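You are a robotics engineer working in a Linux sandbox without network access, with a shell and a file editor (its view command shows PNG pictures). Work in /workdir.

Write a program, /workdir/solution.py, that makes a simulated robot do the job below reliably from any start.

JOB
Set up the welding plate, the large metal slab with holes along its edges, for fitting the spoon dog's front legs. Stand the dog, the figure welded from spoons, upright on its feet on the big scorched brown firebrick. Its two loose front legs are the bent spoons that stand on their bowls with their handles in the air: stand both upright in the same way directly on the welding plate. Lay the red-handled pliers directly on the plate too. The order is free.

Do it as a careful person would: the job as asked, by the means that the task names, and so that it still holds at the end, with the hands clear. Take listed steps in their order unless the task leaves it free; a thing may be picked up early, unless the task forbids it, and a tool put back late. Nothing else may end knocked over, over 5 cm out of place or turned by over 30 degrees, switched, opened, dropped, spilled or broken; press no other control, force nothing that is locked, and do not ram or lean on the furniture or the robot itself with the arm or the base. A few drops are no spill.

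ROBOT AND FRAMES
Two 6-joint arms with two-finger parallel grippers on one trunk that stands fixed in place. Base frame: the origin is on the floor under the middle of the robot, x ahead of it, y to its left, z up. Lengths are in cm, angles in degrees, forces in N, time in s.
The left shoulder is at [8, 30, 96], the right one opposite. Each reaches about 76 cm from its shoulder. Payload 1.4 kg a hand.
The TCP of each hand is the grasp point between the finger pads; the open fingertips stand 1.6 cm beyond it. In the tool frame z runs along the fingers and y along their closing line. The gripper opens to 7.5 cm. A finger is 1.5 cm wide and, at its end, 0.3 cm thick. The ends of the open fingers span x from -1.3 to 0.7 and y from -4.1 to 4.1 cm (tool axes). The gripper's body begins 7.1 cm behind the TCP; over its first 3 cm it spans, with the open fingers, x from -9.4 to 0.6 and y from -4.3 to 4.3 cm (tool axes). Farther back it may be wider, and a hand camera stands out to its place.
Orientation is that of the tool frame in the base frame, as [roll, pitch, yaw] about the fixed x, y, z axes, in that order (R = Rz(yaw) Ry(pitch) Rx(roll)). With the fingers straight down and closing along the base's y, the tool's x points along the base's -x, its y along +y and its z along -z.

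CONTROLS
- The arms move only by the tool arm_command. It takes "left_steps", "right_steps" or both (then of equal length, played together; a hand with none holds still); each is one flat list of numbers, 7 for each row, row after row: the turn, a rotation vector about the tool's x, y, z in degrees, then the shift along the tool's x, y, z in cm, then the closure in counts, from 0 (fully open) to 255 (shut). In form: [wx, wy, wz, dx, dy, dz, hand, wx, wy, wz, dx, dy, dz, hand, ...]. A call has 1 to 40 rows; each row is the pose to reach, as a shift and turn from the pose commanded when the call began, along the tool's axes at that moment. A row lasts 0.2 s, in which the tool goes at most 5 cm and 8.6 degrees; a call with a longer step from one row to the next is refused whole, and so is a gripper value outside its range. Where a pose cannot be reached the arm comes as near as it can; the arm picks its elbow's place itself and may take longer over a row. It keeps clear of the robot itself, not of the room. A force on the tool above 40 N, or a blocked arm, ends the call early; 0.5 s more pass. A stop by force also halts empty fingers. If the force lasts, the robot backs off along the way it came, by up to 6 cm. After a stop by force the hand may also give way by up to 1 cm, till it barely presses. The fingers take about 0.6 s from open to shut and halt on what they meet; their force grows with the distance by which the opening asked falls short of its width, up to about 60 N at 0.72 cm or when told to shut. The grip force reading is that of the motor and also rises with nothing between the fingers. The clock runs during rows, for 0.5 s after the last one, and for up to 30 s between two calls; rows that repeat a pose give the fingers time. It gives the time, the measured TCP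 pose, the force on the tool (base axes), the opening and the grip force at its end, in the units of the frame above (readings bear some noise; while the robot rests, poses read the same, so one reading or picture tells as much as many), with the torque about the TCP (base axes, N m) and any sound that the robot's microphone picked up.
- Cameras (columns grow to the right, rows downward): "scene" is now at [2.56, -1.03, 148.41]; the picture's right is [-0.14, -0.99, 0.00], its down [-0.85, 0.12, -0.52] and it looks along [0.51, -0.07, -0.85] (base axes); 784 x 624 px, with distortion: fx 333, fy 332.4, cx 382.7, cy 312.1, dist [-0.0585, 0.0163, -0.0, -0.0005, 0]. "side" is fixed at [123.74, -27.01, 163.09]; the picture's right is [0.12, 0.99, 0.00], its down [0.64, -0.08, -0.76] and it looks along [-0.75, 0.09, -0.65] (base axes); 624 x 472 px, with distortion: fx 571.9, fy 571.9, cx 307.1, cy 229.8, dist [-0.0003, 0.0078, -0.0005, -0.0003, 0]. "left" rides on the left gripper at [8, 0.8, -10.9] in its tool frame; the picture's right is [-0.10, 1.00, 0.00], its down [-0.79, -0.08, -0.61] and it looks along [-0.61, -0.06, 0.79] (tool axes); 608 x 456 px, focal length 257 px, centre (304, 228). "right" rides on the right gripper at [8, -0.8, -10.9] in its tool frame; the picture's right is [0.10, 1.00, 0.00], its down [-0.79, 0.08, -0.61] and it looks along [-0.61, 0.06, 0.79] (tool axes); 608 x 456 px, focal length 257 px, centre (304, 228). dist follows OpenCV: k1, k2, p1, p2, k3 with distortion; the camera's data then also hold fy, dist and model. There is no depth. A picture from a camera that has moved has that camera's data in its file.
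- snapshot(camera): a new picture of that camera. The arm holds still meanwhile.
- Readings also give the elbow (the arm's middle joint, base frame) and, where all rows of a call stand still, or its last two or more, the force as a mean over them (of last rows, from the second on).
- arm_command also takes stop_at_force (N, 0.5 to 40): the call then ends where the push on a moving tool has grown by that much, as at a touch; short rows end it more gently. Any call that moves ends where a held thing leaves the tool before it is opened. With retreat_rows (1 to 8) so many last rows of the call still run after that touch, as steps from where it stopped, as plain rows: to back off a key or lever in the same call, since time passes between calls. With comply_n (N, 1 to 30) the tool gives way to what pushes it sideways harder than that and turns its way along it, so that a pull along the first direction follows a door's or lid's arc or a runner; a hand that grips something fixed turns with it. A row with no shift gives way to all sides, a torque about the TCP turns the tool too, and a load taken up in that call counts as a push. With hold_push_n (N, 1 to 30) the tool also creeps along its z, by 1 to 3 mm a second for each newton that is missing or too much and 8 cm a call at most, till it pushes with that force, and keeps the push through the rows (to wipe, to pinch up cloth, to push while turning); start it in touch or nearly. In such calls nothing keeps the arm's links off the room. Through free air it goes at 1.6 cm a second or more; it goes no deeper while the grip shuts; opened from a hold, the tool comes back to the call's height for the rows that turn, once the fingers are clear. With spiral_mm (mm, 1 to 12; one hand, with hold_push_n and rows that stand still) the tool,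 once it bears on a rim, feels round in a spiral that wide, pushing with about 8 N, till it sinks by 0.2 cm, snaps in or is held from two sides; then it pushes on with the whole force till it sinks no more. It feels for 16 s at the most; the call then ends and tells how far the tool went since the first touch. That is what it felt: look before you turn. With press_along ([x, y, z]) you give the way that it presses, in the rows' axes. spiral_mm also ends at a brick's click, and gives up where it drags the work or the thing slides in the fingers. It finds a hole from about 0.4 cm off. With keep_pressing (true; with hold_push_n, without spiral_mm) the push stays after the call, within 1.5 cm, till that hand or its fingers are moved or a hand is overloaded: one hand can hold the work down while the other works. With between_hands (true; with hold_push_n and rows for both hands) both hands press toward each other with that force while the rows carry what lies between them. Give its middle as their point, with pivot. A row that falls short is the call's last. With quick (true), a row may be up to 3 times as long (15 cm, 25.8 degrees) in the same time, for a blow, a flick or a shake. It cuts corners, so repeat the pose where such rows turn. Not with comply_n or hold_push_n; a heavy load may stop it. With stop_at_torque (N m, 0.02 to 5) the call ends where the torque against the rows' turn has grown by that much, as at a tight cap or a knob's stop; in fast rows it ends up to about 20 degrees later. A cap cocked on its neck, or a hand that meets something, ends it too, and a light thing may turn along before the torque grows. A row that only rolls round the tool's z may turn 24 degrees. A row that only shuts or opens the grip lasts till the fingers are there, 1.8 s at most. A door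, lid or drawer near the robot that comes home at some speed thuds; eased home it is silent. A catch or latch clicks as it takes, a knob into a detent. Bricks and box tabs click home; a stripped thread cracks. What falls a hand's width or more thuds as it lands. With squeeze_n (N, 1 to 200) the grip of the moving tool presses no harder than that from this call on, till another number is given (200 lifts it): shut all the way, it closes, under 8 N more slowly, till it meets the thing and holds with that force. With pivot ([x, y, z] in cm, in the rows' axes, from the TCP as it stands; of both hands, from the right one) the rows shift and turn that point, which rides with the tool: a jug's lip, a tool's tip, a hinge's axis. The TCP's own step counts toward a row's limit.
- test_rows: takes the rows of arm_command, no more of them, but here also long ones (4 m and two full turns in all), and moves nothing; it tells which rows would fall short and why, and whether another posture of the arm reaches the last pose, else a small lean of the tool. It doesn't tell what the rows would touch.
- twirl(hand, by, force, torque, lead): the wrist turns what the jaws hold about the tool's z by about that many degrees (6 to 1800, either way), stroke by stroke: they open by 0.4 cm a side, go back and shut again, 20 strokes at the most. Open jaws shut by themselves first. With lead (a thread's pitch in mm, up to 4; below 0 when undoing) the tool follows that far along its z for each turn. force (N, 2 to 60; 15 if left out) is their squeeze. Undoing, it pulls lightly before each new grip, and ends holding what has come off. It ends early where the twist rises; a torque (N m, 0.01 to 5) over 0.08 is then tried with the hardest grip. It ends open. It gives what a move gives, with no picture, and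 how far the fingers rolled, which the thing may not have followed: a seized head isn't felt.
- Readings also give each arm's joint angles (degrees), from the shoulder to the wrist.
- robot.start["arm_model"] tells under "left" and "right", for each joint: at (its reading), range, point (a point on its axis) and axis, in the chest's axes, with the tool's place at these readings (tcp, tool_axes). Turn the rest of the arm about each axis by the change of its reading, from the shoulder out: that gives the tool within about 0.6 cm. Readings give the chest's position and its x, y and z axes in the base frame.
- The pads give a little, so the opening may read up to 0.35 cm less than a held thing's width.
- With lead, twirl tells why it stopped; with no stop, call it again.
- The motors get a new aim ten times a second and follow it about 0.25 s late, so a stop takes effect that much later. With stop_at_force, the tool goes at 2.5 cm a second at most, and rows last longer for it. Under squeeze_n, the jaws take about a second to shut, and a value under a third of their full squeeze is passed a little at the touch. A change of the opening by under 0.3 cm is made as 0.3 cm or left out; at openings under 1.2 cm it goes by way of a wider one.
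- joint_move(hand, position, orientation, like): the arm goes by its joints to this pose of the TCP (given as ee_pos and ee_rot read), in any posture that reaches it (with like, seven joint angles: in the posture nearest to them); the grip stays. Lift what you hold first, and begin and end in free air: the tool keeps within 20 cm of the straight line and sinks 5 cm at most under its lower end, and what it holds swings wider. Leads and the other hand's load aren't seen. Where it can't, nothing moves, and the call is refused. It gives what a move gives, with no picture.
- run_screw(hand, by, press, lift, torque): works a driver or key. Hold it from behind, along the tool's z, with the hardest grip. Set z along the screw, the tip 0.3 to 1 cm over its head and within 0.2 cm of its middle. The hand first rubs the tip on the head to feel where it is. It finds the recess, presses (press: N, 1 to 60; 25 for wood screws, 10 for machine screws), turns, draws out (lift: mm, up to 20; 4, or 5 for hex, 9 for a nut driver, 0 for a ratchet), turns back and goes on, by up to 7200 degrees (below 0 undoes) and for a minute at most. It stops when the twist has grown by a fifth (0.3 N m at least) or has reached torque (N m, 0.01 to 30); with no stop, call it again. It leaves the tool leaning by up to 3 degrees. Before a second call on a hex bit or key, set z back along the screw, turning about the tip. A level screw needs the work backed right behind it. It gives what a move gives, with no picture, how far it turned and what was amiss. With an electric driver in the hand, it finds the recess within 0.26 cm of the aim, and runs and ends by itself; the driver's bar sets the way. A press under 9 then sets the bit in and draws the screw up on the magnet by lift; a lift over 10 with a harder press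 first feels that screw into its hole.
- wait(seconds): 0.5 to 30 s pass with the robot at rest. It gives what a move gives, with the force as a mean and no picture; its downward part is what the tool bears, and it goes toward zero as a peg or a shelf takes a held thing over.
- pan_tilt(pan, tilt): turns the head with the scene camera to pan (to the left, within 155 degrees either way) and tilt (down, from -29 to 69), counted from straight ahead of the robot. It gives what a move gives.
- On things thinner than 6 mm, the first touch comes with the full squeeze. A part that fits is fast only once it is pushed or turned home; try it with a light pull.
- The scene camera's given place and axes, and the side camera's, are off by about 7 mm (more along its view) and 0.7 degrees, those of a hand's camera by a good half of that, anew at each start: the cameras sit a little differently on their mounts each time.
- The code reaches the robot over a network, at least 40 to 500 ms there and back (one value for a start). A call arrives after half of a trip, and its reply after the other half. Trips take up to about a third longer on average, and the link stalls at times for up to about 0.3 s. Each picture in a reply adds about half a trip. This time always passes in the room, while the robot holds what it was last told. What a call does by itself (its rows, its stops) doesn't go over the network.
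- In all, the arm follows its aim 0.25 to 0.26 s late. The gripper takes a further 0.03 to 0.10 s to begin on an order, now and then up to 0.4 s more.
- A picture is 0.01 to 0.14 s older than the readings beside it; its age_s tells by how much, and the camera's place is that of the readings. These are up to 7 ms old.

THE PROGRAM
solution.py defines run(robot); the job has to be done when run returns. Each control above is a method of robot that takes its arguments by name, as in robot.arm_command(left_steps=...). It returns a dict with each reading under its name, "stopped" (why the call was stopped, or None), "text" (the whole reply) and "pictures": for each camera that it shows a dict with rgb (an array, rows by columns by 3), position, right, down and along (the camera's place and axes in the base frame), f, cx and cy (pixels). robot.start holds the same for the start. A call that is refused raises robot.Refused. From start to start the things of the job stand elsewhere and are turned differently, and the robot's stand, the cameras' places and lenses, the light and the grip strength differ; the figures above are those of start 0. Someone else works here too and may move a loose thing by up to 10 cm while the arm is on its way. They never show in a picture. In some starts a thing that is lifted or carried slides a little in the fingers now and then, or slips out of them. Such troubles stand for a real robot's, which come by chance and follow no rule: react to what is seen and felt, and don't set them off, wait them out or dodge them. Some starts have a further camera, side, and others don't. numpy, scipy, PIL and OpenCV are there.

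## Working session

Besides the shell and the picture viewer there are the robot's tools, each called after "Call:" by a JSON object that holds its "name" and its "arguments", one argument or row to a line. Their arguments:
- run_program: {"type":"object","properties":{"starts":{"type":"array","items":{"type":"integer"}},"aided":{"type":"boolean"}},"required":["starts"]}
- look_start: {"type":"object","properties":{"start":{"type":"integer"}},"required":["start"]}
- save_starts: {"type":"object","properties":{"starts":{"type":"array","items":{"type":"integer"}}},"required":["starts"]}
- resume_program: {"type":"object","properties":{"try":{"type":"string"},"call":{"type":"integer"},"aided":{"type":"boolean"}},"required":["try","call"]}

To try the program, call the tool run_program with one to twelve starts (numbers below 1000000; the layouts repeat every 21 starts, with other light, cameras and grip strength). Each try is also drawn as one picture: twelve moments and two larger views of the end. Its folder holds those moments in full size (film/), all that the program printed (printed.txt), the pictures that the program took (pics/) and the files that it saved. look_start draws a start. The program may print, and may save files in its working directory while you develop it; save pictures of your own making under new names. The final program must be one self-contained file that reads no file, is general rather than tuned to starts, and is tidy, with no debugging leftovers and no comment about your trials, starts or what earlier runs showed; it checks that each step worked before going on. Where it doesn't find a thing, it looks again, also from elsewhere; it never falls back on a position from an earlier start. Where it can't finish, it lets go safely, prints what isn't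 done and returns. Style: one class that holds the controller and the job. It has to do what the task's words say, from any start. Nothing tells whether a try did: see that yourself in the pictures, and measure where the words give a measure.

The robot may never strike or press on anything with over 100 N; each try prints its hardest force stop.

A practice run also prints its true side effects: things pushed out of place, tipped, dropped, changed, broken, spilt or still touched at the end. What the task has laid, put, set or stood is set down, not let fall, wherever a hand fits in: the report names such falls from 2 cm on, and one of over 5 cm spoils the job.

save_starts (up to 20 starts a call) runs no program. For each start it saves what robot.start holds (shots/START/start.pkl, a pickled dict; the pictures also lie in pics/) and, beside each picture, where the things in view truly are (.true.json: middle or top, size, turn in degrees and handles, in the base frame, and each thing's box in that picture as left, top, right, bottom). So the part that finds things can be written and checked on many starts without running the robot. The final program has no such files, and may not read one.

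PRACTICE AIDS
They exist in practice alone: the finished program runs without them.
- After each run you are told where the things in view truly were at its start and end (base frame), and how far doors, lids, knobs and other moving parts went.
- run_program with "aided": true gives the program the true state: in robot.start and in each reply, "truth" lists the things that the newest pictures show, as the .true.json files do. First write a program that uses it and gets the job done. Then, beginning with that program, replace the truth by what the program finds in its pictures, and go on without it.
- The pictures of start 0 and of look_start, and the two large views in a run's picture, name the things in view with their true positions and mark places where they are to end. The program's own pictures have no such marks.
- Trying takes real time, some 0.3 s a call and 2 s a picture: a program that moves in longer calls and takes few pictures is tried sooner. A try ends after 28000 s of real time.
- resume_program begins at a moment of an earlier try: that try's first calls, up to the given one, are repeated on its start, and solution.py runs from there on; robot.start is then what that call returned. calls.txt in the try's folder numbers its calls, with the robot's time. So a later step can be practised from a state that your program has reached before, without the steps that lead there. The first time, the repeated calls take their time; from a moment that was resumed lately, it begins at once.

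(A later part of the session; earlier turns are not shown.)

Call:
{"name": "run_program", "arguments": {
  "starts": [311,312,313,314,315]
}}

```text
start 311: the program ran to its end; ended at 417 s after 195 calls; force stops 0; side effects: none; picture: runs/031_start311/film.png
truly, at the start (base frame, cm): spoon dog middle [58.6, -32.2, 96.2], turned -152.0 degrees; scorched firebrick middle [56.9, -13.2, 88.5], turned -90.0 degrees; bent spoon leg middle [50.9, 5.8, 91.1], turned 74.0 degrees; welding plate middle [53.8, -35.3, 86.0], turned -90.0 degrees; bent spoon leg middle [49.5, 15.4, 91.1], turned -177.0 degrees; pliers middle [58.2, 13.9, 85.8], turned -90.0 degrees; teaspoon middle [46.5, 31.0, 85.4], turned -90.0 degrees; teaspoon middle [54.9, 28.5, 85.4], turned -93.0 degrees; spoon handle middle [49.1, 42.5, 85.4], turned to 0.0 degrees (shut 0.0, open 90.0); spoon handle middle [54.2, 41.5, 85.4], turned to 0.0 degrees (shut 0.0, open 90.0); teaspoon middle [59.7, 28.0, 85.4], turned -86.0 degrees; steel shim middle [43.6, -11.0, 87.3], turned -98.0 degrees; spoon handle middle [59.8, 41.5, 85.4], turned to 0.0 degrees (shut 0.0, open 90.0); spoon handle offcut middle [45.4, -10.5, 87.5], turned -112.0 degrees; tablespoon middle [49.0, 53.4, 85.5], turned -89.0 degrees; top bench drawer middle [58.0, 20.2, 71.5], slid to 0.0 (shut 0.0, open 38.0)
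truly, at the end (base frame, cm): spoon dog middle [59.9, -8.7, 99.1], turned -107.0 degrees; scorched firebrick middle [56.9, -13.2, 88.5], turned -90.0 degrees; bent spoon leg middle [44.8, -53.1, 93.1], turned 78.0 degrees; welding plate middle [53.8, -35.3, 86.0], turned -90.0 degrees; bent spoon leg middle [50.5, -39.9, 93.1], turned -59.0 degrees; pliers middle [40.1, -27.0, 87.8], turned -98.0 degrees; teaspoon middle [46.5, 31.0, 85.4], turned -90.0 degrees; spoon handle middle [49.1, 42.5, 85.4], turned to 0.0 degrees (shut 0.0, open 90.0); spoon handle middle [54.2, 41.5, 85.4], turned to 0.0 degrees (shut 0.0, open 90.0); teaspoon middle [54.9, 28.5, 85.4], turned -93.0 degrees; tablespoon middle [49.0, 53.4, 85.5], turned -89.0 degrees; spoon handle middle [59.8, 41.5, 85.4], turned to 0.0 degrees (shut 0.0, open 90.0); tablespoon middle [54.6, 52.4, 85.5], turned -92.0 degrees; teaspoon middle [59.7, 28.0, 85.4], turned -86.0 degrees; white firebrick middle [58.9, -61.1, 88.4], turned -90.0 degrees; tablespoon middle [59.4, 52.4, 85.5], turned -88.0 degrees
truly, parts that move: spoon handle turns from 0 (shut) to 90 (open) degrees: 0 at the start, 0 to 0 on the way, 0 at the end; spoon handle turns from 0 (shut) to 90 (open) degrees: 0 at the start, 0 to 0 on the way, 0 at the end; spoon handle turns from 0 (shut) to 90 (open) degrees: 0 at the start, 0 to 0 on the way, 0 at the end; top bench drawer slides from 0 (shut) to 380 (open) mm: 0 at the start, 0 to 0 on the way, 0 at the end; earth clamp lever turns from 0 (shut) to 22 (open) degrees: -1 at the start, -1 to -1 on the way, -1 at the end; torch trigger slides from 0 (shut) to 5 (open) mm: -0 at the start, -0 to -0 on the way, -0 at the end; spoon handle turns from 0 (shut) to 90 (open) degrees: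 0 at the start, 0 to 0 on the way, 0 at the end

start 312: the program ran to its end; ended at 451 s after 230 calls; force stops 0; side effects: none; picture: runs/031_start312/film.png
truly, at the start (base frame, cm): spoon dog middle [63.6, -22.2, 96.2], turned -152.0 degrees; scorched firebrick middle [61.9, -3.2, 88.5], turned -90.0 degrees; bent spoon leg middle [54.5, 17.4, 91.1], turned 21.0 degrees; welding plate middle [58.8, -25.3, 86.0], turned -90.0 degrees; bent spoon leg middle [50.7, 30.4, 91.1], turned -4.0 degrees; pliers middle [63.2, 23.9, 85.8], turned -90.0 degrees; teaspoon middle [51.5, 41.0, 85.4], turned -90.0 degrees; earth clamp middle [46.3, 9.6, 86.2], turned -90.0 degrees; earth clamp lever middle [46.3, 10.0, 89.8], turned to -1.0 degrees (shut 0.0, open 22.0); teaspoon middle [59.9, 38.5, 85.4], turned -93.0 degrees; teaspoon middle [64.7, 38.0, 85.4], turned -86.0 degrees; spoon handle middle [54.1, 52.5, 85.4], turned to 0.0 degrees (shut 0.0, open 90.0); spoon handle middle [59.2, 51.5, 85.4], turned to 0.0 degrees (shut 0.0, open 90.0); top bench drawer middle [63.0, 30.2, 71.5], slid to 0.0 (shut 0.0, open 38.0); steel shim middle [48.6, -1.0, 87.3], turned -98.0 degrees; spoon handle offcut middle [50.4, -0.5, 87.5], turned -112.0 degrees
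truly, at the end (base frame, cm): spoon dog middle [64.6, 3.1, 99.1], turned -106.0 degrees; scorched firebrick middle [61.9, -3.2, 88.5], turned -90.0 degrees; bent spoon leg middle [49.5, -43.8, 93.1], turned 102.0 degrees; welding plate middle [58.8, -25.3, 86.0], turned -90.0 degrees; bent spoon leg middle [57.5, -33.4, 93.1], turned 59.0 degrees; pliers middle [48.6, -19.3, 87.8], turned -87.0 degrees; teaspoon middle [51.5, 41.0, 85.4], turned -90.0 degrees; spoon handle middle [54.1, 52.5, 85.4], turned to 0.0 degrees (shut 0.0, open 90.0); white firebrick middle [63.9, -51.1, 88.4], turned -90.0 degrees; teaspoon middle [59.9, 38.5, 85.4], turned -93.0 degrees; earth clamp lever middle [46.3, 10.0, 89.8], turned to -1.0 degrees (shut 0.0, open 22.0); spoon handle middle [59.2, 51.5, 85.4], turned to 0.0 degrees (shut 0.0, open 90.0); earth clamp middle [46.3, 9.6, 86.2], turned -90.0 degrees; teaspoon middle [64.7, 38.0, 85.4], turned -86.0 degrees; tablespoon middle [54.0, 63.4, 85.5], turned -89.0 degrees; spoon handle middle [64.8, 51.5, 85.4], turned to 0.0 degrees (shut 0.0, open 90.0)
truly, parts that move: earth clamp lever turns from 0 (shut) to 22 (open) degrees: -1 at the start, -1 to -1 on the way, -1 at the end; spoon handle turns from 0 (shut) to 90 (open) degrees: 0 at the start, 0 to 0 on the way, 0 at the end; spoon handle turns from 0 (shut) to 90 (open) degrees: 0 at the start, 0 to 0 on the way, 0 at the end; top bench drawer slides from 0 (shut) to 380 (open) mm: 0 at the start, 0 to 0 on the way, 0 at the end; spoon handle turns from 0 (shut) to 90 (open) degrees: 0 at the start, 0 to 0 on the way, 0 at the end; torch trigger slides from 0 (shut) to 5 (open) mm: -0 at the start, -0 to -0 on the way, -0 at the end; spoon handle turns from 0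 (shut) to 90 (open) degrees: 0 at the start, 0 to 0 on the way, 0 at the end

start 313: the program ran to its end; ended at 508 s after 235 calls; force stops 0; side effects: none; picture: runs/031_start313/film.png
truly, at the start (base frame, cm): spoon dog middle [58.6, -27.2, 96.2], turned -152.0 degrees; scorched firebrick middle [56.9, -8.2, 88.5], turned -90.0 degrees; bent spoon leg middle [50.7, 11.9, 91.1], turned 46.0 degrees; welding plate middle [53.8, -30.3, 86.0], turned -90.0 degrees; bent spoon leg middle [50.8, 22.7, 91.1], turned -172.0 degrees; pliers middle [58.2, 18.9, 85.8], turned -90.0 degrees; teaspoon middle [46.5, 36.0, 85.4], turned -90.0 degrees; teaspoon middle [54.9, 33.5, 85.4], turned -93.0 degrees; spoon handle middle [49.1, 47.5, 85.4], turned to 0.0 degrees (shut 0.0, open 90.0); teaspoon middle [59.7, 33.0, 85.4], turned -86.0 degrees; spoon handle middle [54.2, 46.5, 85.4], turned to 0.0 degrees (shut 0.0, open 90.0); earth clamp middle [41.3, 4.6, 86.2], turned -90.0 degrees; earth clamp lever middle [41.3, 5.0, 89.8], turned to -1.0 degrees (shut 0.0, open 22.0); top bench drawer middle [58.0, 25.2, 71.5], slid to 0.0 (shut 0.0, open 38.0); spoon handle middle [59.8, 46.5, 85.4], turned to 0.0 degrees (shut 0.0, open 90.0); steel shim middle [43.6, -6.0, 87.3], turned -98.0 degrees
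truly, at the end (base frame, cm): spoon dog middle [61.2, -4.2, 99.1], turned -110.0 degrees; scorched firebrick middle [56.9, -8.2, 88.5], turned -90.0 degrees; bent spoon leg middle [45.0, -47.1, 93.1], turned 35.0 degrees; welding plate middle [53.8, -30.3, 86.0], turned -90.0 degrees; bent spoon leg middle [57.2, -37.5, 93.1], turned -120.0 degrees; pliers middle [42.4, -23.4, 87.8], turned -93.0 degrees; teaspoon middle [46.5, 36.0, 85.4], turned -90.0 degrees; spoon handle middle [49.1, 47.5, 85.4], turned to 0.0 degrees (shut 0.0, open 90.0); teaspoon middle [54.9, 33.5, 85.4], turned -93.0 degrees; spoon handle middle [54.2, 46.5, 85.4], turned to 0.0 degrees (shut 0.0, open 90.0); teaspoon middle [59.7, 33.0, 85.4], turned -86.0 degrees; white firebrick middle [58.9, -56.1, 88.4], turned -90.0 degrees; spoon handle middle [59.8, 46.5, 85.4], turned to 0.0 degrees (shut 0.0, open 90.0); tablespoon middle [49.0, 58.4, 85.5], turned -89.0 degrees; earth clamp lever middle [41.3, 5.0, 89.8], turned to -1.0 degrees (shut 0.0, open 22.0); tablespoon middle [54.6, 57.4, 85.5], turned -92.0 degrees
truly, parts that move: spoon handle turns from 0 (shut) to 90 (open) degrees: 0 at the start, 0 to 0 on the way, 0 at the end; spoon handle turns from 0 (shut) to 90 (open) degrees: 0 at the start, 0 to 0 on the way, 0 at the end; earth clamp lever turns from 0 (shut) to 22 (open) degrees: -1 at the start, -1 to -1 on the way, -1 at the end; top bench drawer slides from 0 (shut) to 380 (open) mm: 0 at the start, 0 to 0 on the way, 0 at the end; spoon handle turns from 0 (shut) to 90 (open) degrees: 0 at the start, 0 to 0 on the way, 0 at the end; torch trigger slides from 0 (shut) to 5 (open) mm: -0 at the start, -0 to -0 on the way, -0 at the end

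start 314: the program ran to its end; ended at 386 s after 163 calls; force stops 0; side effects: none; picture: runs/031_start314/film.png
truly, at the start (base frame, cm): spoon dog middle [53.6, -32.2, 96.2], turned -152.0 degrees; scorched firebrick middle [51.9, -13.2, 88.5], turned -90.0 degrees; bent spoon leg middle [46.7, 6.8, 91.1], turned 79.0 degrees; welding plate middle [48.8, -35.3, 86.0], turned -90.0 degrees; bent spoon leg middle [42.9, 16.7, 91.1], turned -80.0 degrees; pliers middle [53.2, 13.9, 85.8], turned -90.0 degrees; teaspoon middle [41.5, 31.0, 85.4], turned -90.0 degrees; teaspoon middle [49.9, 28.5, 85.4], turned -93.0 degrees; spoon handle middle [44.1, 42.5, 85.4], turned to 0.0 degrees (shut 0.0, open 90.0); teaspoon middle [54.7, 28.0, 85.4], turned -86.0 degrees; spoon handle middle [49.2, 41.5, 85.4], turned to 0.0 degrees (shut 0.0, open 90.0); spoon handle middle [54.8, 41.5, 85.4], turned to 0.0 degrees (shut 0.0, open 90.0); steel shim middle [38.6, -11.0, 87.3], turned -98.0 degrees; spoon handle offcut middle [40.4, -10.5, 87.5], turned -112.0 degrees; top bench drawer middle [53.0, 20.2, 71.5], slid to 0.0 (shut 0.0, open 38.0); tablespoon middle [44.0, 53.4, 85.5], turned -89.0 degrees
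truly, at the end (base frame, cm): spoon dog middle [56.4, -8.6, 99.1], turned -105.0 degrees; scorched firebrick middle [51.9, -13.2, 88.5], turned -90.0 degrees; bent spoon leg middle [59.1, -30.2, 93.1], turned 99.0 degrees; welding plate middle [48.8, -35.3, 86.0], turned -90.0 degrees; bent spoon leg middle [50.0, -40.1, 93.1], turned -78.0 degrees; pliers middle [38.4, -29.4, 87.8], turned -86.0 degrees; teaspoon middle [41.5, 31.0, 85.4], turned -90.0 degrees; spoon handle middle [44.1, 42.5, 85.4], turned to 0.0 degrees (shut 0.0, open 90.0); spoon handle middle [49.2, 41.5, 85.4], turned to 0.0 degrees (shut 0.0, open 90.0); teaspoon middle [49.9, 28.5, 85.4], turned -93.0 degrees; tablespoon middle [44.0, 53.4, 85.5], turned -89.0 degrees; spoon handle middle [54.8, 41.5, 85.4], turned to 0.0 degrees (shut 0.0, open 90.0); white firebrick middle [53.9, -61.1, 88.4], turned -90.0 degrees; teaspoon middle [54.7, 28.0, 85.4], turned -86.0 degrees; tablespoon middle [49.6, 52.4, 85.5], turned -92.0 degrees; tablespoon middle [54.4, 52.4, 85.5], turned -88.0 degrees
truly, parts that move: spoon handle turns from 0 (shut) to 90 (open) degrees: 0 at the start, 0 to 0 on the way, 0 at the end; spoon handle turns from 0 (shut) to 90 (open) degrees: 0 at the start, 0 to 0 on the way, 0 at the end; spoon handle turns from 0 (shut) to 90 (open) degrees: 0 at the start, 0 to 0 on the way, 0 at the end; top bench drawer slides from 0 (shut) to 380 (open) mm: 0 at the start, 0 to 0 on the way, 0 at the end; earth clamp lever turns from 0 (shut) to 22 (open) degrees: -1 at the start, -1.1 to -1 on the way, -1 at the end; torch trigger slides from 0 (shut) to 5 (open) mm: -0 at the start, -0 to -0 on the way, -0 at the end; spoon handle turns from 0 (shut) to 90 (open) degrees: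 0 at the start, 0 to 0 on the way, 0 at the end

start 315: the program ran to its end; ended at 392 s after 193 calls; force stops 0; side effects: none; picture: runs/031_start315/film.png
truly, at the start (base frame, cm): spoon dog middle [58.6, -27.2, 96.2], turned -152.0 degrees; scorched firebrick middle [56.9, -8.2, 88.5], turned -90.0 degrees; bent spoon leg middle [50.6, 11.9, 91.1], turned 98.0 degrees; welding plate middle [53.8, -30.3, 86.0], turned -90.0 degrees; bent spoon leg middle [46.5, 23.5, 91.1], turned -89.0 degrees; pliers middle [58.2, 18.9, 85.8], turned -90.0 degrees; teaspoon middle [46.5, 36.0, 85.4], turned -90.0 degrees; teaspoon middle [54.9, 33.5, 85.4], turned -93.0 degrees; spoon handle middle [49.1, 47.5, 85.4], turned to 0.0 degrees (shut 0.0, open 90.0); teaspoon middle [59.7, 33.0, 85.4], turned -86.0 degrees; spoon handle middle [54.2, 46.5, 85.4], turned to 0.0 degrees (shut 0.0, open 90.0); earth clamp middle [41.3, 4.6, 86.2], turned -90.0 degrees; earth clamp lever middle [41.3, 5.0, 89.8], turned to -1.0 degrees (shut 0.0, open 22.0); top bench drawer middle [58.0, 25.2, 71.5], slid to 0.0 (shut 0.0, open 38.0); spoon handle middle [59.8, 46.5, 85.4], turned to 0.0 degrees (shut 0.0, open 90.0); steel shim middle [43.6, -6.0, 87.3], turned -98.0 degrees
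truly, at the end (base frame, cm): spoon dog middle [60.0, -3.3, 99.1], turned -118.0 degrees; scorched firebrick middle [56.9, -8.2, 88.5], turned -90.0 degrees; bent spoon leg middle [62.1, -28.3, 93.1], turned 100.0 degrees; welding plate middle [53.8, -30.3, 86.0], turned -90.0 degrees; bent spoon leg middle [51.2, -39.4, 93.1], turned -119.0 degrees; pliers middle [43.4, -24.5, 87.8], turned -93.0 degrees; teaspoon middle [46.5, 36.0, 85.4], turned -90.0 degrees; spoon handle middle [49.1, 47.5, 85.4], turned to 0.0 degrees (shut 0.0, open 90.0); teaspoon middle [54.9, 33.5, 85.4], turned -93.0 degrees; spoon handle middle [54.2, 46.5, 85.4], turned to 0.0 degrees (shut 0.0, open 90.0); white firebrick middle [58.9, -56.1, 88.4], turned -90.0 degrees; teaspoon middle [59.7, 33.0, 85.4], turned -86.0 degrees; tablespoon middle [49.0, 58.4, 85.5], turned -89.0 degrees; spoon handle middle [59.8, 46.5, 85.4], turned to 0.0 degrees (shut 0.0, open 90.0); tablespoon middle [54.6, 57.4, 85.5], turned -92.0 degrees; earth clamp lever middle [41.3, 5.0, 89.8], turned to -1.0 degrees (shut 0.0, open 22.0)
truly, parts that move: spoon handle turns from 0 (shut) to 90 (open) degrees: 0 at the start, 0 to 0 on the way, 0 at the end; spoon handle turns from 0 (shut) to 90 (open) degrees: 0 at the start, 0 to 0 on the way, 0 at the end; earth clamp lever turns from 0 (shut) to 22 (open) degrees: -1 at the start, -1 to -1 on the way, -1 at the end; top bench drawer slides from 0 (shut) to 380 (open) mm: 0 at the start, 0 to 0 on the way, 0 at the end; spoon handle turns from 0 (shut) to 90 (open) degrees: 0 at the start, 0 to 0 on the way, 0 at the end; torch trigger slides from 0 (shut) to 5 (open) mm: -0 at the start, -0 to -0 on the way, -0 at the end; spoon handle turns from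 0 (shut) to 90 (open) degrees: 0 at the start, 0 to 0 on the way, 0 at the end
```

```bash
cd /workdir; cat runs/031_start31*/printed.txt; export OMP_NUM_THREADS=1; cat > dev/endv.py <<'E'
"""last head and right-hand pictures of tries, cropped to the plate"""
import sys,glob,cv2,numpy as np
rows=[]
for s in sys.argv[1:]:
    d=sorted(glob.glob('/workdir/runs/*_start'+s))[-1]
    a=cv2.imread(sorted(glob.glob(d+'/pics/*scene.png'))[-1])[170:370,290:610]
    a=cv2.resize(a,None,fx=2,fy=2,interpolation=cv2.INTER_CUBIC); cv2.putText(a,s,(5,25),0,.8,(0,255,255),2); rows.append(a)
while len(rows)%2: rows.append(0*rows[0])
cv2.imwrite('/workdir/dev/v.png',np.vstack([np.hstack(rows[i:i+2]) for i in range(0,len(rows),2)]))
E
python3 dev/endv.py 311 312 313 314 315
```

```text
(no output)
```

View /workdir/dev/v.png

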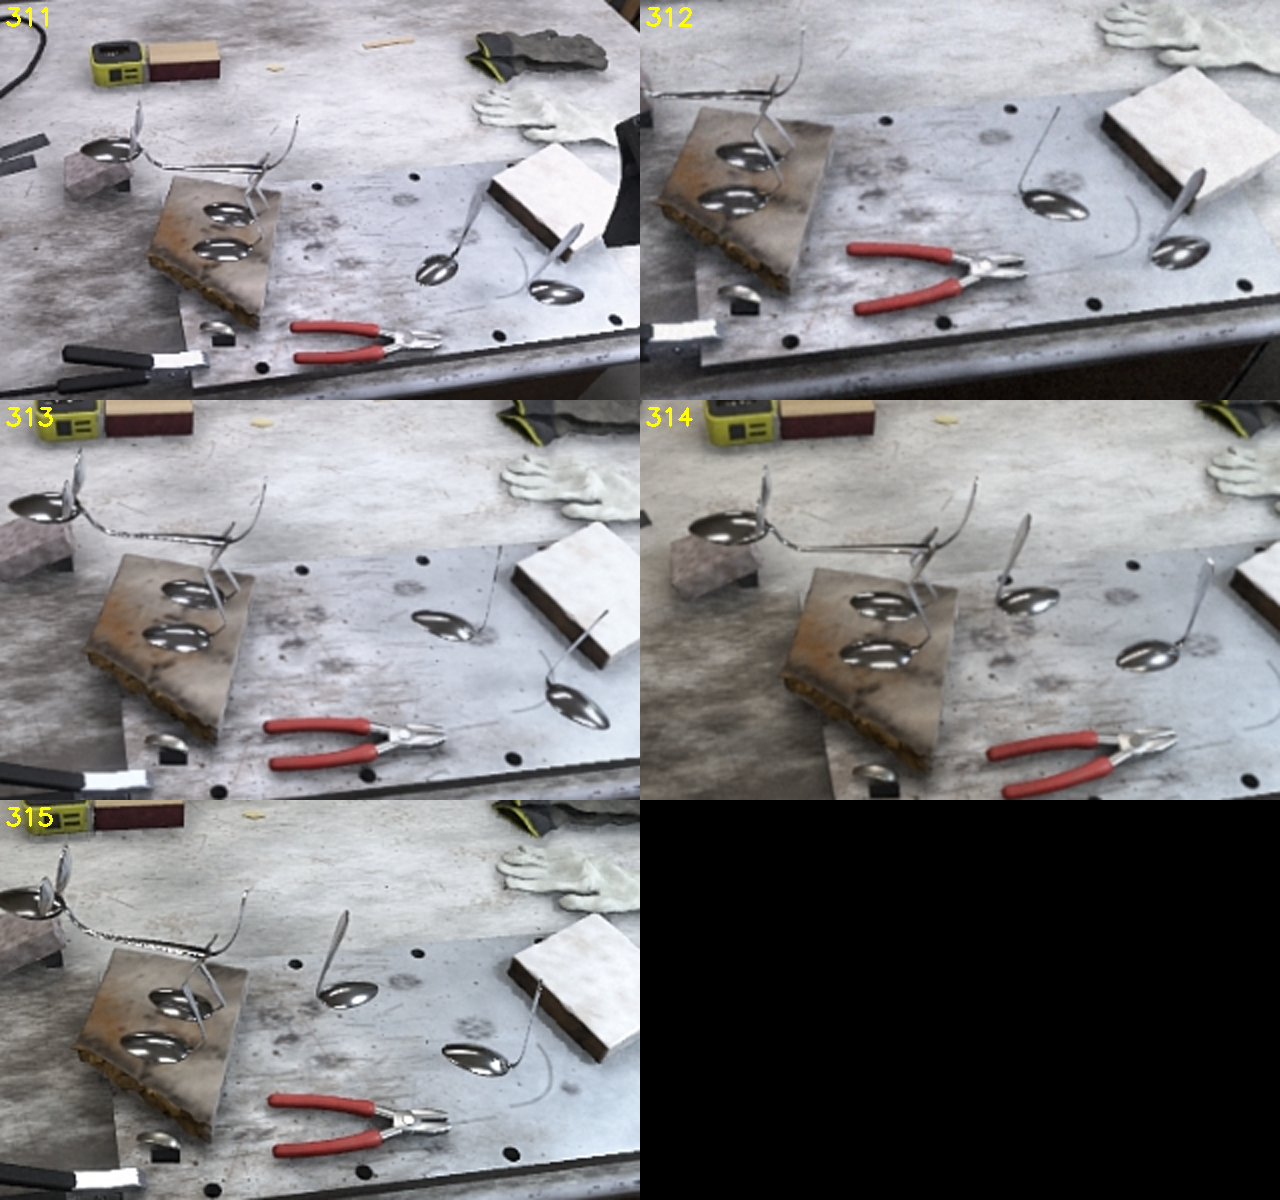

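Call:
{"name": "run_program", "arguments": {
  "starts": [316,317,318,319,320]
}}

```text
start 316: the program ran to its end; ended at 474 s after 199 calls; force stops 0; side effects: none; picture: runs/032_start316/film.png
truly, at the start (base frame, cm): spoon dog middle [58.6, -32.2, 96.2], turned -152.0 degrees; scorched firebrick middle [56.9, -13.2, 88.5], turned -90.0 degrees; bent spoon leg middle [51.9, 5.4, 91.1], turned 99.0 degrees; welding plate middle [53.8, -35.3, 86.0], turned -90.0 degrees; bent spoon leg middle [50.3, 15.8, 91.1], turned -156.0 degrees; pliers middle [58.2, 13.9, 85.8], turned -90.0 degrees; teaspoon middle [46.5, 31.0, 85.4], turned -90.0 degrees; teaspoon middle [54.9, 28.5, 85.4], turned -93.0 degrees; spoon handle middle [49.1, 42.5, 85.4], turned to 0.0 degrees (shut 0.0, open 90.0); spoon handle middle [54.2, 41.5, 85.4], turned to 0.0 degrees (shut 0.0, open 90.0); teaspoon middle [59.7, 28.0, 85.4], turned -86.0 degrees; steel shim middle [43.6, -11.0, 87.3], turned -98.0 degrees; spoon handle middle [59.8, 41.5, 85.4], turned to 0.0 degrees (shut 0.0, open 90.0); spoon handle offcut middle [45.4, -10.5, 87.5], turned -112.0 degrees; tablespoon middle [49.0, 53.4, 85.5], turned -89.0 degrees; top bench drawer middle [58.0, 20.2, 71.5], slid to 0.0 (shut 0.0, open 38.0)
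truly, at the end (base frame, cm): spoon dog middle [59.9, -8.2, 99.1], turned -107.0 degrees; scorched firebrick middle [56.9, -13.2, 88.5], turned -90.0 degrees; bent spoon leg middle [58.6, -33.1, 93.1], turned 97.0 degrees; welding plate middle [53.8, -35.3, 86.0], turned -90.0 degrees; bent spoon leg middle [46.8, -42.5, 93.1], turned -60.0 degrees; pliers middle [41.7, -28.6, 87.8], turned -104.0 degrees; teaspoon middle [46.5, 31.0, 85.4], turned -90.0 degrees; spoon handle middle [49.1, 42.5, 85.4], turned to 0.0 degrees (shut 0.0, open 90.0); spoon handle middle [54.2, 41.5, 85.4], turned to 0.0 degrees (shut 0.0, open 90.0); teaspoon middle [54.9, 28.5, 85.4], turned -93.0 degrees; tablespoon middle [49.0, 53.4, 85.5], turned -89.0 degrees; spoon handle middle [59.8, 41.5, 85.4], turned to 0.0 degrees (shut 0.0, open 90.0); teaspoon middle [59.7, 28.0, 85.4], turned -86.0 degrees; tablespoon middle [54.6, 52.4, 85.5], turned -92.0 degrees; white firebrick middle [58.9, -61.1, 88.4], turned -90.0 degrees; tablespoon middle [59.4, 52.4, 85.5], turned -88.0 degrees
truly, parts that move: spoon handle turns from 0 (shut) to 90 (open) degrees: 0 at the start, 0 to 0 on the way, 0 at the end; spoon handle turns from 0 (shut) to 90 (open) degrees: 0 at the start, 0 to 0 on the way, 0 at the end; spoon handle turns from 0 (shut) to 90 (open) degrees: 0 at the start, 0 to 0 on the way, 0 at the end; top bench drawer slides from 0 (shut) to 380 (open) mm: 0 at the start, 0 to 0 on the way, 0 at the end; earth clamp lever turns from 0 (shut) to 22 (open) degrees: -1 at the start, -1 to -1 on the way, -1 at the end; torch trigger slides from 0 (shut) to 5 (open) mm: -0 at the start, -0 to -0 on the way, -0 at the end; spoon handle turns from 0 (shut) to 90 (open) degrees: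 0 at the start, 0 to 0 on the way, 0 at the end

start 317: the program ran to its end; ended at 531 s after 230 calls; force stops 0; side effects: none; picture: runs/032_start317/film.png
truly, at the start (base frame, cm): spoon dog middle [58.6, -22.2, 96.2], turned -152.0 degrees; scorched firebrick middle [56.9, -3.2, 88.5], turned -90.0 degrees; bent spoon leg middle [51.0, 16.6, 91.1], turned 104.0 degrees; welding plate middle [53.8, -25.3, 86.0], turned -90.0 degrees; bent spoon leg middle [46.7, 27.8, 91.1], turned 33.0 degrees; pliers middle [58.2, 23.9, 85.8], turned -90.0 degrees; teaspoon middle [46.5, 41.0, 85.4], turned -90.0 degrees; earth clamp middle [41.3, 9.6, 86.2], turned -90.0 degrees; earth clamp lever middle [41.3, 10.0, 89.8], turned to -1.0 degrees (shut 0.0, open 22.0); teaspoon middle [54.9, 38.5, 85.4], turned -93.0 degrees; spoon handle middle [49.1, 52.5, 85.4], turned to 0.0 degrees (shut 0.0, open 90.0); teaspoon middle [59.7, 38.0, 85.4], turned -86.0 degrees; steel shim middle [43.6, -1.0, 87.3], turned -98.0 degrees; spoon handle middle [54.2, 51.5, 85.4], turned to 0.0 degrees (shut 0.0, open 90.0); top bench drawer middle [58.0, 30.2, 71.5], slid to 0.0 (shut 0.0, open 38.0); spoon handle offcut middle [45.4, -0.5, 87.5], turned -112.0 degrees
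truly, at the end (base frame, cm): spoon dog middle [60.8, 1.8, 99.1], turned -109.0 degrees; scorched firebrick middle [56.9, -3.2, 88.5], turned -90.0 degrees; bent spoon leg middle [43.8, -44.3, 93.1], turned 96.0 degrees; welding plate middle [53.8, -25.3, 86.0], turned -90.0 degrees; bent spoon leg middle [54.7, -36.9, 93.1], turned 38.0 degrees; pliers middle [45.9, -19.7, 87.8], turned -81.0 degrees; teaspoon middle [46.5, 41.0, 85.4], turned -90.0 degrees; teaspoon middle [54.9, 38.5, 85.4], turned -93.0 degrees; spoon handle middle [49.1, 52.5, 85.4], turned to 0.0 degrees (shut 0.0, open 90.0); white firebrick middle [58.9, -51.1, 88.4], turned -90.0 degrees; teaspoon middle [59.7, 38.0, 85.4], turned -87.0 degrees; spoon handle middle [54.2, 51.5, 85.4], turned to 0.0 degrees (shut 0.0, open 90.0); earth clamp lever middle [41.3, 10.0, 89.8], turned to -1.0 degrees (shut 0.0, open 22.0); earth clamp middle [41.3, 9.5, 86.2], turned -90.0 degrees; spoon handle middle [59.8, 51.5, 85.4], turned to 0.0 degrees (shut 0.0, open 90.0); tablespoon middle [49.0, 63.4, 85.5], turned -89.0 degrees
truly, parts that move: earth clamp lever turns from 0 (shut) to 22 (open) degrees: -1 at the start, -1 to -1 on the way, -1 at the end; spoon handle turns from 0 (shut) to 90 (open) degrees: 0 at the start, 0 to 0 on the way, 0 at the end; spoon handle turns from 0 (shut) to 90 (open) degrees: 0 at the start, 0 to 0 on the way, 0 at the end; top bench drawer slides from 0 (shut) to 380 (open) mm: 0 at the start, 0 to 0 on the way, 0 at the end; spoon handle turns from 0 (shut) to 90 (open) degrees: 0 at the start, 0 to 0 on the way, 0 at the end; torch trigger slides from 0 (shut) to 5 (open) mm: -0 at the start, -0 to -0 on the way, -0 at the end; spoon handle turns from 0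 (shut) to 90 (open) degrees: 0 at the start, 0 to 0 on the way, 0 at the end

start 318: the program ran to its end; ended at 397 s after 194 calls; force stops 0; side effects: none; picture: runs/032_start318/film.png
truly, at the start (base frame, cm): spoon dog middle [58.6, -27.2, 96.2], turned -152.0 degrees; scorched firebrick middle [56.9, -8.2, 88.5], turned -90.0 degrees; bent spoon leg middle [51.0, 10.4, 91.1], turned 81.0 degrees; welding plate middle [53.8, -30.3, 86.0], turned -90.0 degrees; bent spoon leg middle [47.9, 21.7, 91.1], turned -80.0 degrees; pliers middle [58.2, 18.9, 85.8], turned -90.0 degrees; teaspoon middle [46.5, 36.0, 85.4], turned -90.0 degrees; teaspoon middle [54.9, 33.5, 85.4], turned -93.0 degrees; spoon handle middle [49.1, 47.5, 85.4], turned to 0.0 degrees (shut 0.0, open 90.0); teaspoon middle [59.7, 33.0, 85.4], turned -86.0 degrees; spoon handle middle [54.2, 46.5, 85.4], turned to 0.0 degrees (shut 0.0, open 90.0); earth clamp middle [41.3, 4.6, 86.2], turned -90.0 degrees; earth clamp lever middle [41.3, 5.0, 89.8], turned to -1.0 degrees (shut 0.0, open 22.0); top bench drawer middle [58.0, 25.2, 71.5], slid to 0.0 (shut 0.0, open 38.0); spoon handle middle [59.8, 46.5, 85.4], turned to 0.0 degrees (shut 0.0, open 90.0); steel shim middle [43.6, -6.0, 87.3], turned -98.0 degrees
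truly, at the end (base frame, cm): spoon dog middle [59.8, -3.2, 99.1], turned -118.0 degrees; scorched firebrick middle [56.9, -8.2, 88.5], turned -90.0 degrees; bent spoon leg middle [48.1, -41.1, 93.1], turned 109.0 degrees; welding plate middle [53.8, -30.3, 86.0], turned -90.0 degrees; bent spoon leg middle [60.3, -32.6, 93.1], turned -114.0 degrees; pliers middle [42.7, -25.0, 87.8], turned -90.0 degrees; teaspoon middle [46.5, 36.0, 85.4], turned -90.0 degrees; spoon handle middle [49.1, 47.5, 85.4], turned to 0.0 degrees (shut 0.0, open 90.0); teaspoon middle [54.9, 33.5, 85.4], turned -93.0 degrees; spoon handle middle [54.2, 46.5, 85.4], turned to 0.0 degrees (shut 0.0, open 90.0); white firebrick middle [58.9, -56.1, 88.4], turned -90.0 degrees; teaspoon middle [59.7, 33.0, 85.4], turned -86.0 degrees; spoon handle middle [59.8, 46.5, 85.4], turned to 0.0 degrees (shut 0.0, open 90.0); tablespoon middle [49.0, 58.4, 85.5], turned -89.0 degrees; tablespoon middle [54.6, 57.4, 85.5], turned -92.0 degrees; earth clamp lever middle [41.3, 5.0, 89.8], turned to -1.0 degrees (shut 0.0, open 22.0)
truly, parts that move: spoon handle turns from 0 (shut) to 90 (open) degrees: 0 at the start, 0 to 0 on the way, 0 at the end; spoon handle turns from 0 (shut) to 90 (open) degrees: 0 at the start, 0 to 0 on the way, 0 at the end; earth clamp lever turns from 0 (shut) to 22 (open) degrees: -1 at the start, -1 to -1 on the way, -1 at the end; top bench drawer slides from 0 (shut) to 380 (open) mm: 0 at the start, 0 to 0 on the way, 0 at the end; spoon handle turns from 0 (shut) to 90 (open) degrees: 0 at the start, 0 to 0 on the way, 0 at the end; torch trigger slides from 0 (shut) to 5 (open) mm: -0 at the start, -0 to -0 on the way, -0 at the end; spoon handle turns from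 0 (shut) to 90 (open) degrees: 0 at the start, 0 to 0 on the way, 0 at the end

start 319: the program ran to its end; ended at 511 s after 227 calls; force stops 0; side effects: none; picture: runs/032_start319/film.png
truly, at the start (base frame, cm): spoon dog middle [63.6, -27.2, 96.2], turned -152.0 degrees; scorched firebrick middle [61.9, -8.2, 88.5], turned -90.0 degrees; bent spoon leg middle [55.2, 12.0, 91.1], turned 48.0 degrees; welding plate middle [58.8, -30.3, 86.0], turned -90.0 degrees; bent spoon leg middle [52.7, 23.1, 91.1], turned -101.0 degrees; pliers middle [63.2, 18.9, 85.8], turned -90.0 degrees; teaspoon middle [51.5, 36.0, 85.4], turned -90.0 degrees; teaspoon middle [59.9, 33.5, 85.4], turned -93.0 degrees; spoon handle middle [54.1, 47.5, 85.4], turned to 0.0 degrees (shut 0.0, open 90.0); teaspoon middle [64.7, 33.0, 85.4], turned -86.0 degrees; spoon handle middle [59.2, 46.5, 85.4], turned to 0.0 degrees (shut 0.0, open 90.0); earth clamp middle [46.3, 4.6, 86.2], turned -90.0 degrees; earth clamp lever middle [46.3, 5.0, 89.8], turned to -1.0 degrees (shut 0.0, open 22.0); top bench drawer middle [63.0, 25.2, 71.5], slid to 0.0 (shut 0.0, open 38.0); steel shim middle [48.6, -6.0, 87.3], turned -98.0 degrees; spoon handle middle [64.8, 46.5, 85.4], turned to 0.0 degrees (shut 0.0, open 90.0)
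truly, at the end (base frame, cm): spoon dog middle [65.8, -3.5, 99.1], turned -119.0 degrees; scorched firebrick middle [61.9, -8.2, 88.5], turned -90.0 degrees; bent spoon leg middle [50.2, -47.3, 93.1], turned 28.0 degrees; welding plate middle [58.8, -30.3, 86.0], turned -90.0 degrees; bent spoon leg middle [57.9, -34.3, 93.1], turned -120.0 degrees; pliers middle [47.4, -23.0, 87.8], turned -100.0 degrees; teaspoon middle [51.5, 36.0, 85.4], turned -90.0 degrees; spoon handle middle [54.1, 47.5, 85.4], turned to 0.0 degrees (shut 0.0, open 90.0); teaspoon middle [59.9, 33.5, 85.4], turned -93.0 degrees; spoon handle middle [59.2, 46.5, 85.4], turned to 0.0 degrees (shut 0.0, open 90.0); tablespoon middle [54.0, 58.4, 85.5], turned -89.0 degrees; white firebrick middle [63.9, -56.1, 88.4], turned -90.0 degrees; teaspoon middle [64.7, 33.0, 85.4], turned -86.0 degrees; spoon handle middle [64.8, 46.5, 85.4], turned to 0.0 degrees (shut 0.0, open 90.0); earth clamp lever middle [46.3, 5.0, 89.8], turned to -1.0 degrees (shut 0.0, open 22.0); tablespoon middle [59.6, 57.4, 85.5], turned -92.0 degrees
truly, parts that move: spoon handle turns from 0 (shut) to 90 (open) degrees: 0 at the start, 0 to 0 on the way, 0 at the end; spoon handle turns from 0 (shut) to 90 (open) degrees: 0 at the start, 0 to 0 on the way, 0 at the end; earth clamp lever turns from 0 (shut) to 22 (open) degrees: -1 at the start, -1 to -1 on the way, -1 at the end; top bench drawer slides from 0 (shut) to 380 (open) mm: 0 at the start, 0 to 0 on the way, 0 at the end; spoon handle turns from 0 (shut) to 90 (open) degrees: 0 at the start, 0 to 0 on the way, 0 at the end; torch trigger slides from 0 (shut) to 5 (open) mm: -0 at the start, -0 to -0 on the way, -0 at the end; spoon handle turns from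 0 (shut) to 90 (open) degrees: 0 at the start, 0 to 0 on the way, 0 at the end

start 320: the program ran to its end; ended at 482 s after 232 calls; force stops 0; side effects: none; picture: runs/032_start320/film.png
truly, at the start (base frame, cm): spoon dog middle [58.6, -27.2, 96.2], turned -152.0 degrees; scorched firebrick middle [56.9, -8.2, 88.5], turned -90.0 degrees; bent spoon leg middle [49.8, 11.1, 91.1], turned 41.0 degrees; welding plate middle [53.8, -30.3, 86.0], turned -90.0 degrees; bent spoon leg middle [47.9, 21.7, 91.1], turned -80.0 degrees; pliers middle [58.2, 18.9, 85.8], turned -90.0 degrees; teaspoon middle [46.5, 36.0, 85.4], turned -90.0 degrees; teaspoon middle [54.9, 33.5, 85.4], turned -93.0 degrees; spoon handle middle [49.1, 47.5, 85.4], turned to 0.0 degrees (shut 0.0, open 90.0); teaspoon middle [59.7, 33.0, 85.4], turned -86.0 degrees; spoon handle middle [54.2, 46.5, 85.4], turned to 0.0 degrees (shut 0.0, open 90.0); earth clamp middle [41.3, 4.6, 86.2], turned -90.0 degrees; earth clamp lever middle [41.3, 5.0, 89.8], turned to -1.0 degrees (shut 0.0, open 22.0); top bench drawer middle [58.0, 25.2, 71.5], slid to 0.0 (shut 0.0, open 38.0); spoon handle middle [59.8, 46.5, 85.4], turned to 0.0 degrees (shut 0.0, open 90.0); steel shim middle [43.6, -6.0, 87.3], turned -98.0 degrees
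truly, at the end (base frame, cm): spoon dog middle [60.2, -2.9, 99.1], turned -120.0 degrees; scorched firebrick middle [56.9, -8.2, 88.5], turned -90.0 degrees; bent spoon leg middle [57.3, -30.8, 93.1], turned 48.0 degrees; welding plate middle [53.8, -30.3, 86.0], turned -90.0 degrees; bent spoon leg middle [46.7, -41.7, 93.1], turned -120.0 degrees; pliers middle [43.1, -24.8, 87.8], turned -91.0 degrees; teaspoon middle [46.5, 36.0, 85.4], turned -90.0 degrees; spoon handle middle [49.1, 47.5, 85.4], turned to 0.0 degrees (shut 0.0, open 90.0); teaspoon middle [54.9, 33.5, 85.4], turned -93.0 degrees; spoon handle middle [54.2, 46.5, 85.4], turned to 0.0 degrees (shut 0.0, open 90.0); white firebrick middle [58.9, -56.1, 88.4], turned -90.0 degrees; teaspoon middle [59.7, 33.0, 85.4], turned -86.0 degrees; tablespoon middle [49.0, 58.4, 85.5], turned -89.0 degrees; spoon handle middle [59.8, 46.5, 85.4], turned to 0.0 degrees (shut 0.0, open 90.0); tablespoon middle [54.6, 57.4, 85.5], turned -92.0 degrees; earth clamp lever middle [41.3, 5.0, 89.8], turned to -1.0 degrees (shut 0.0, open 22.0)
truly, parts that move: spoon handle turns from 0 (shut) to 90 (open) degrees: 0 at the start, 0 to 0 on the way, 0 at the end; spoon handle turns from 0 (shut) to 90 (open) degrees: 0 at the start, 0 to 0 on the way, 0 at the end; earth clamp lever turns from 0 (shut) to 22 (open) degrees: -1 at the start, -1.1 to -1 on the way, -1 at the end; top bench drawer slides from 0 (shut) to 380 (open) mm: 0 at the start, 0 to 0 on the way, 0 at the end; spoon handle turns from 0 (shut) to 90 (open) degrees: 0 at the start, 0 to 0 on the way, 0 at the end; torch trigger slides from 0 (shut) to 5 (open) mm: -0 at the start, -0 to -0 on the way, -0 at the end; spoon handle turns from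 0 (shut) to 90 (open) degrees: 0 at the start, 0 to 0 on the way, 0 at the end
```

```bash
cd /workdir; wc -c runs/03[12]_start3*/printed.txt | tail -11; md5sum solution.py dev/final_v1.py; grep -n "open(\|pickle\|truth\|import " solution.py; export OMP_NUM_THREADS=1; sed -i 's/\[170:370,290:610\]/[180:400,280:640]/; s/fx=2,fy=2/fx=1.75,fy=1.75/' dev/endv.py; python3 dev/endv.py 316 317 318 319 320
```

```text
0 runs/031_start311/printed.txt
0 runs/031_start312/printed.txt
0 runs/031_start313/printed.txt
0 runs/031_start314/printed.txt
0 runs/031_start315/printed.txt
0 runs/032_start316/printed.txt
0 runs/032_start317/printed.txt
0 runs/032_start318/printed.txt
0 runs/032_start319/printed.txt
0 runs/032_start320/printed.txt
0 total
cac739d14f9a740425a8f41e751d0f63  solution.py
cac739d14f9a740425a8f41e751d0f63  dev/final_v1.py
9:import contextlib
10:import itertools
11:from collections import namedtuple
13:import cv2
14:import numpy as np
15:from scipy.spatial import cKDTree
16:from scipy.spatial.transform import Rotation
```

View /workdir/dev/v.png

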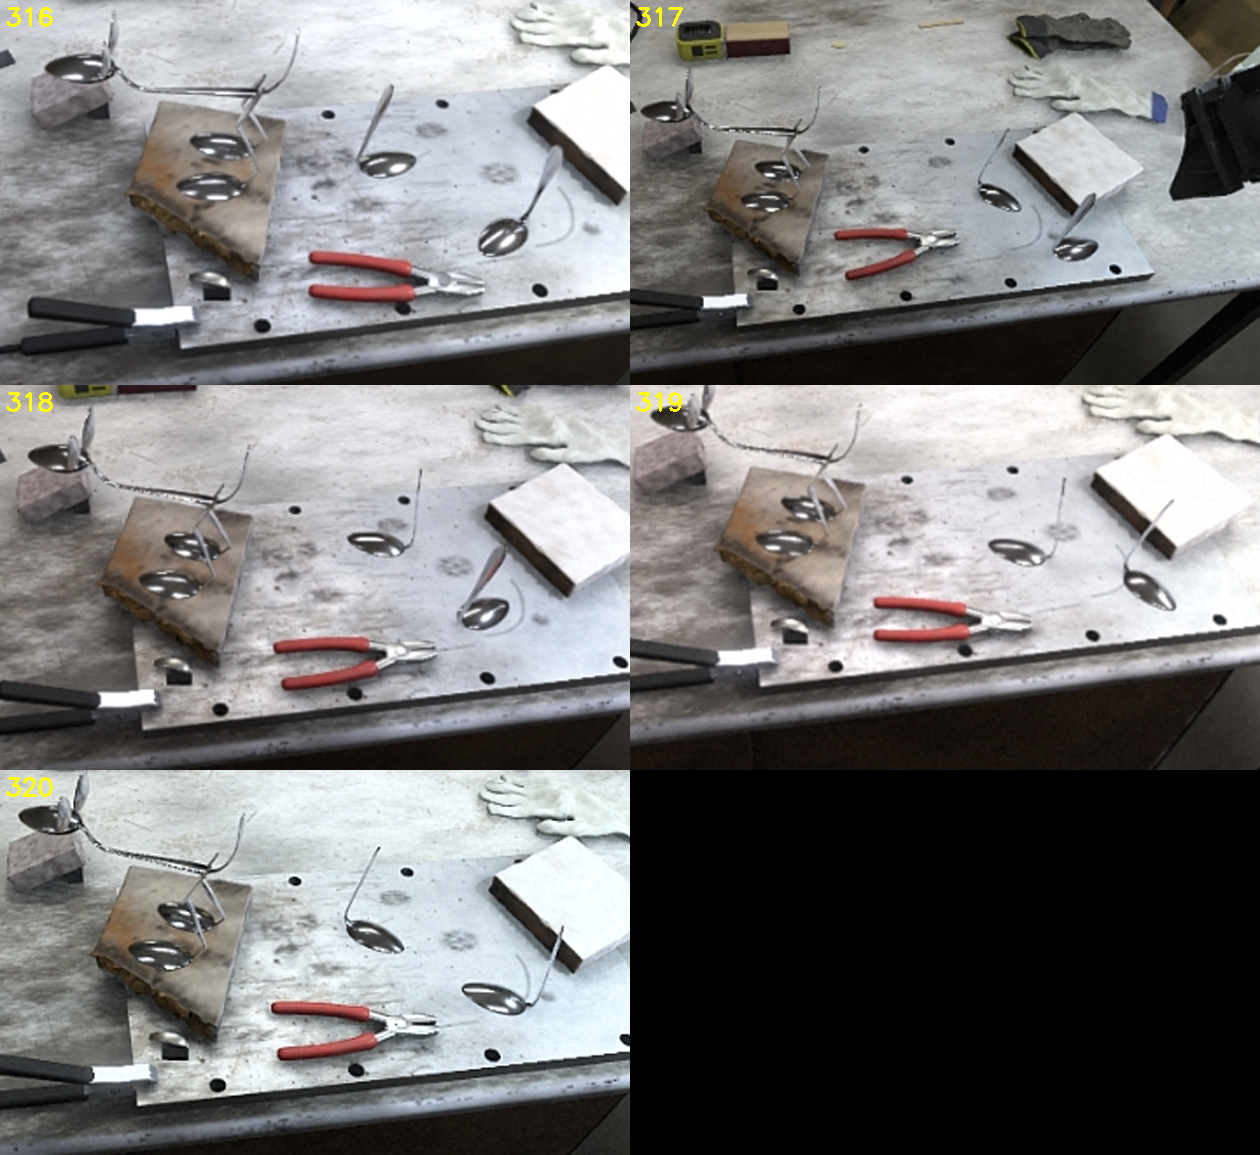

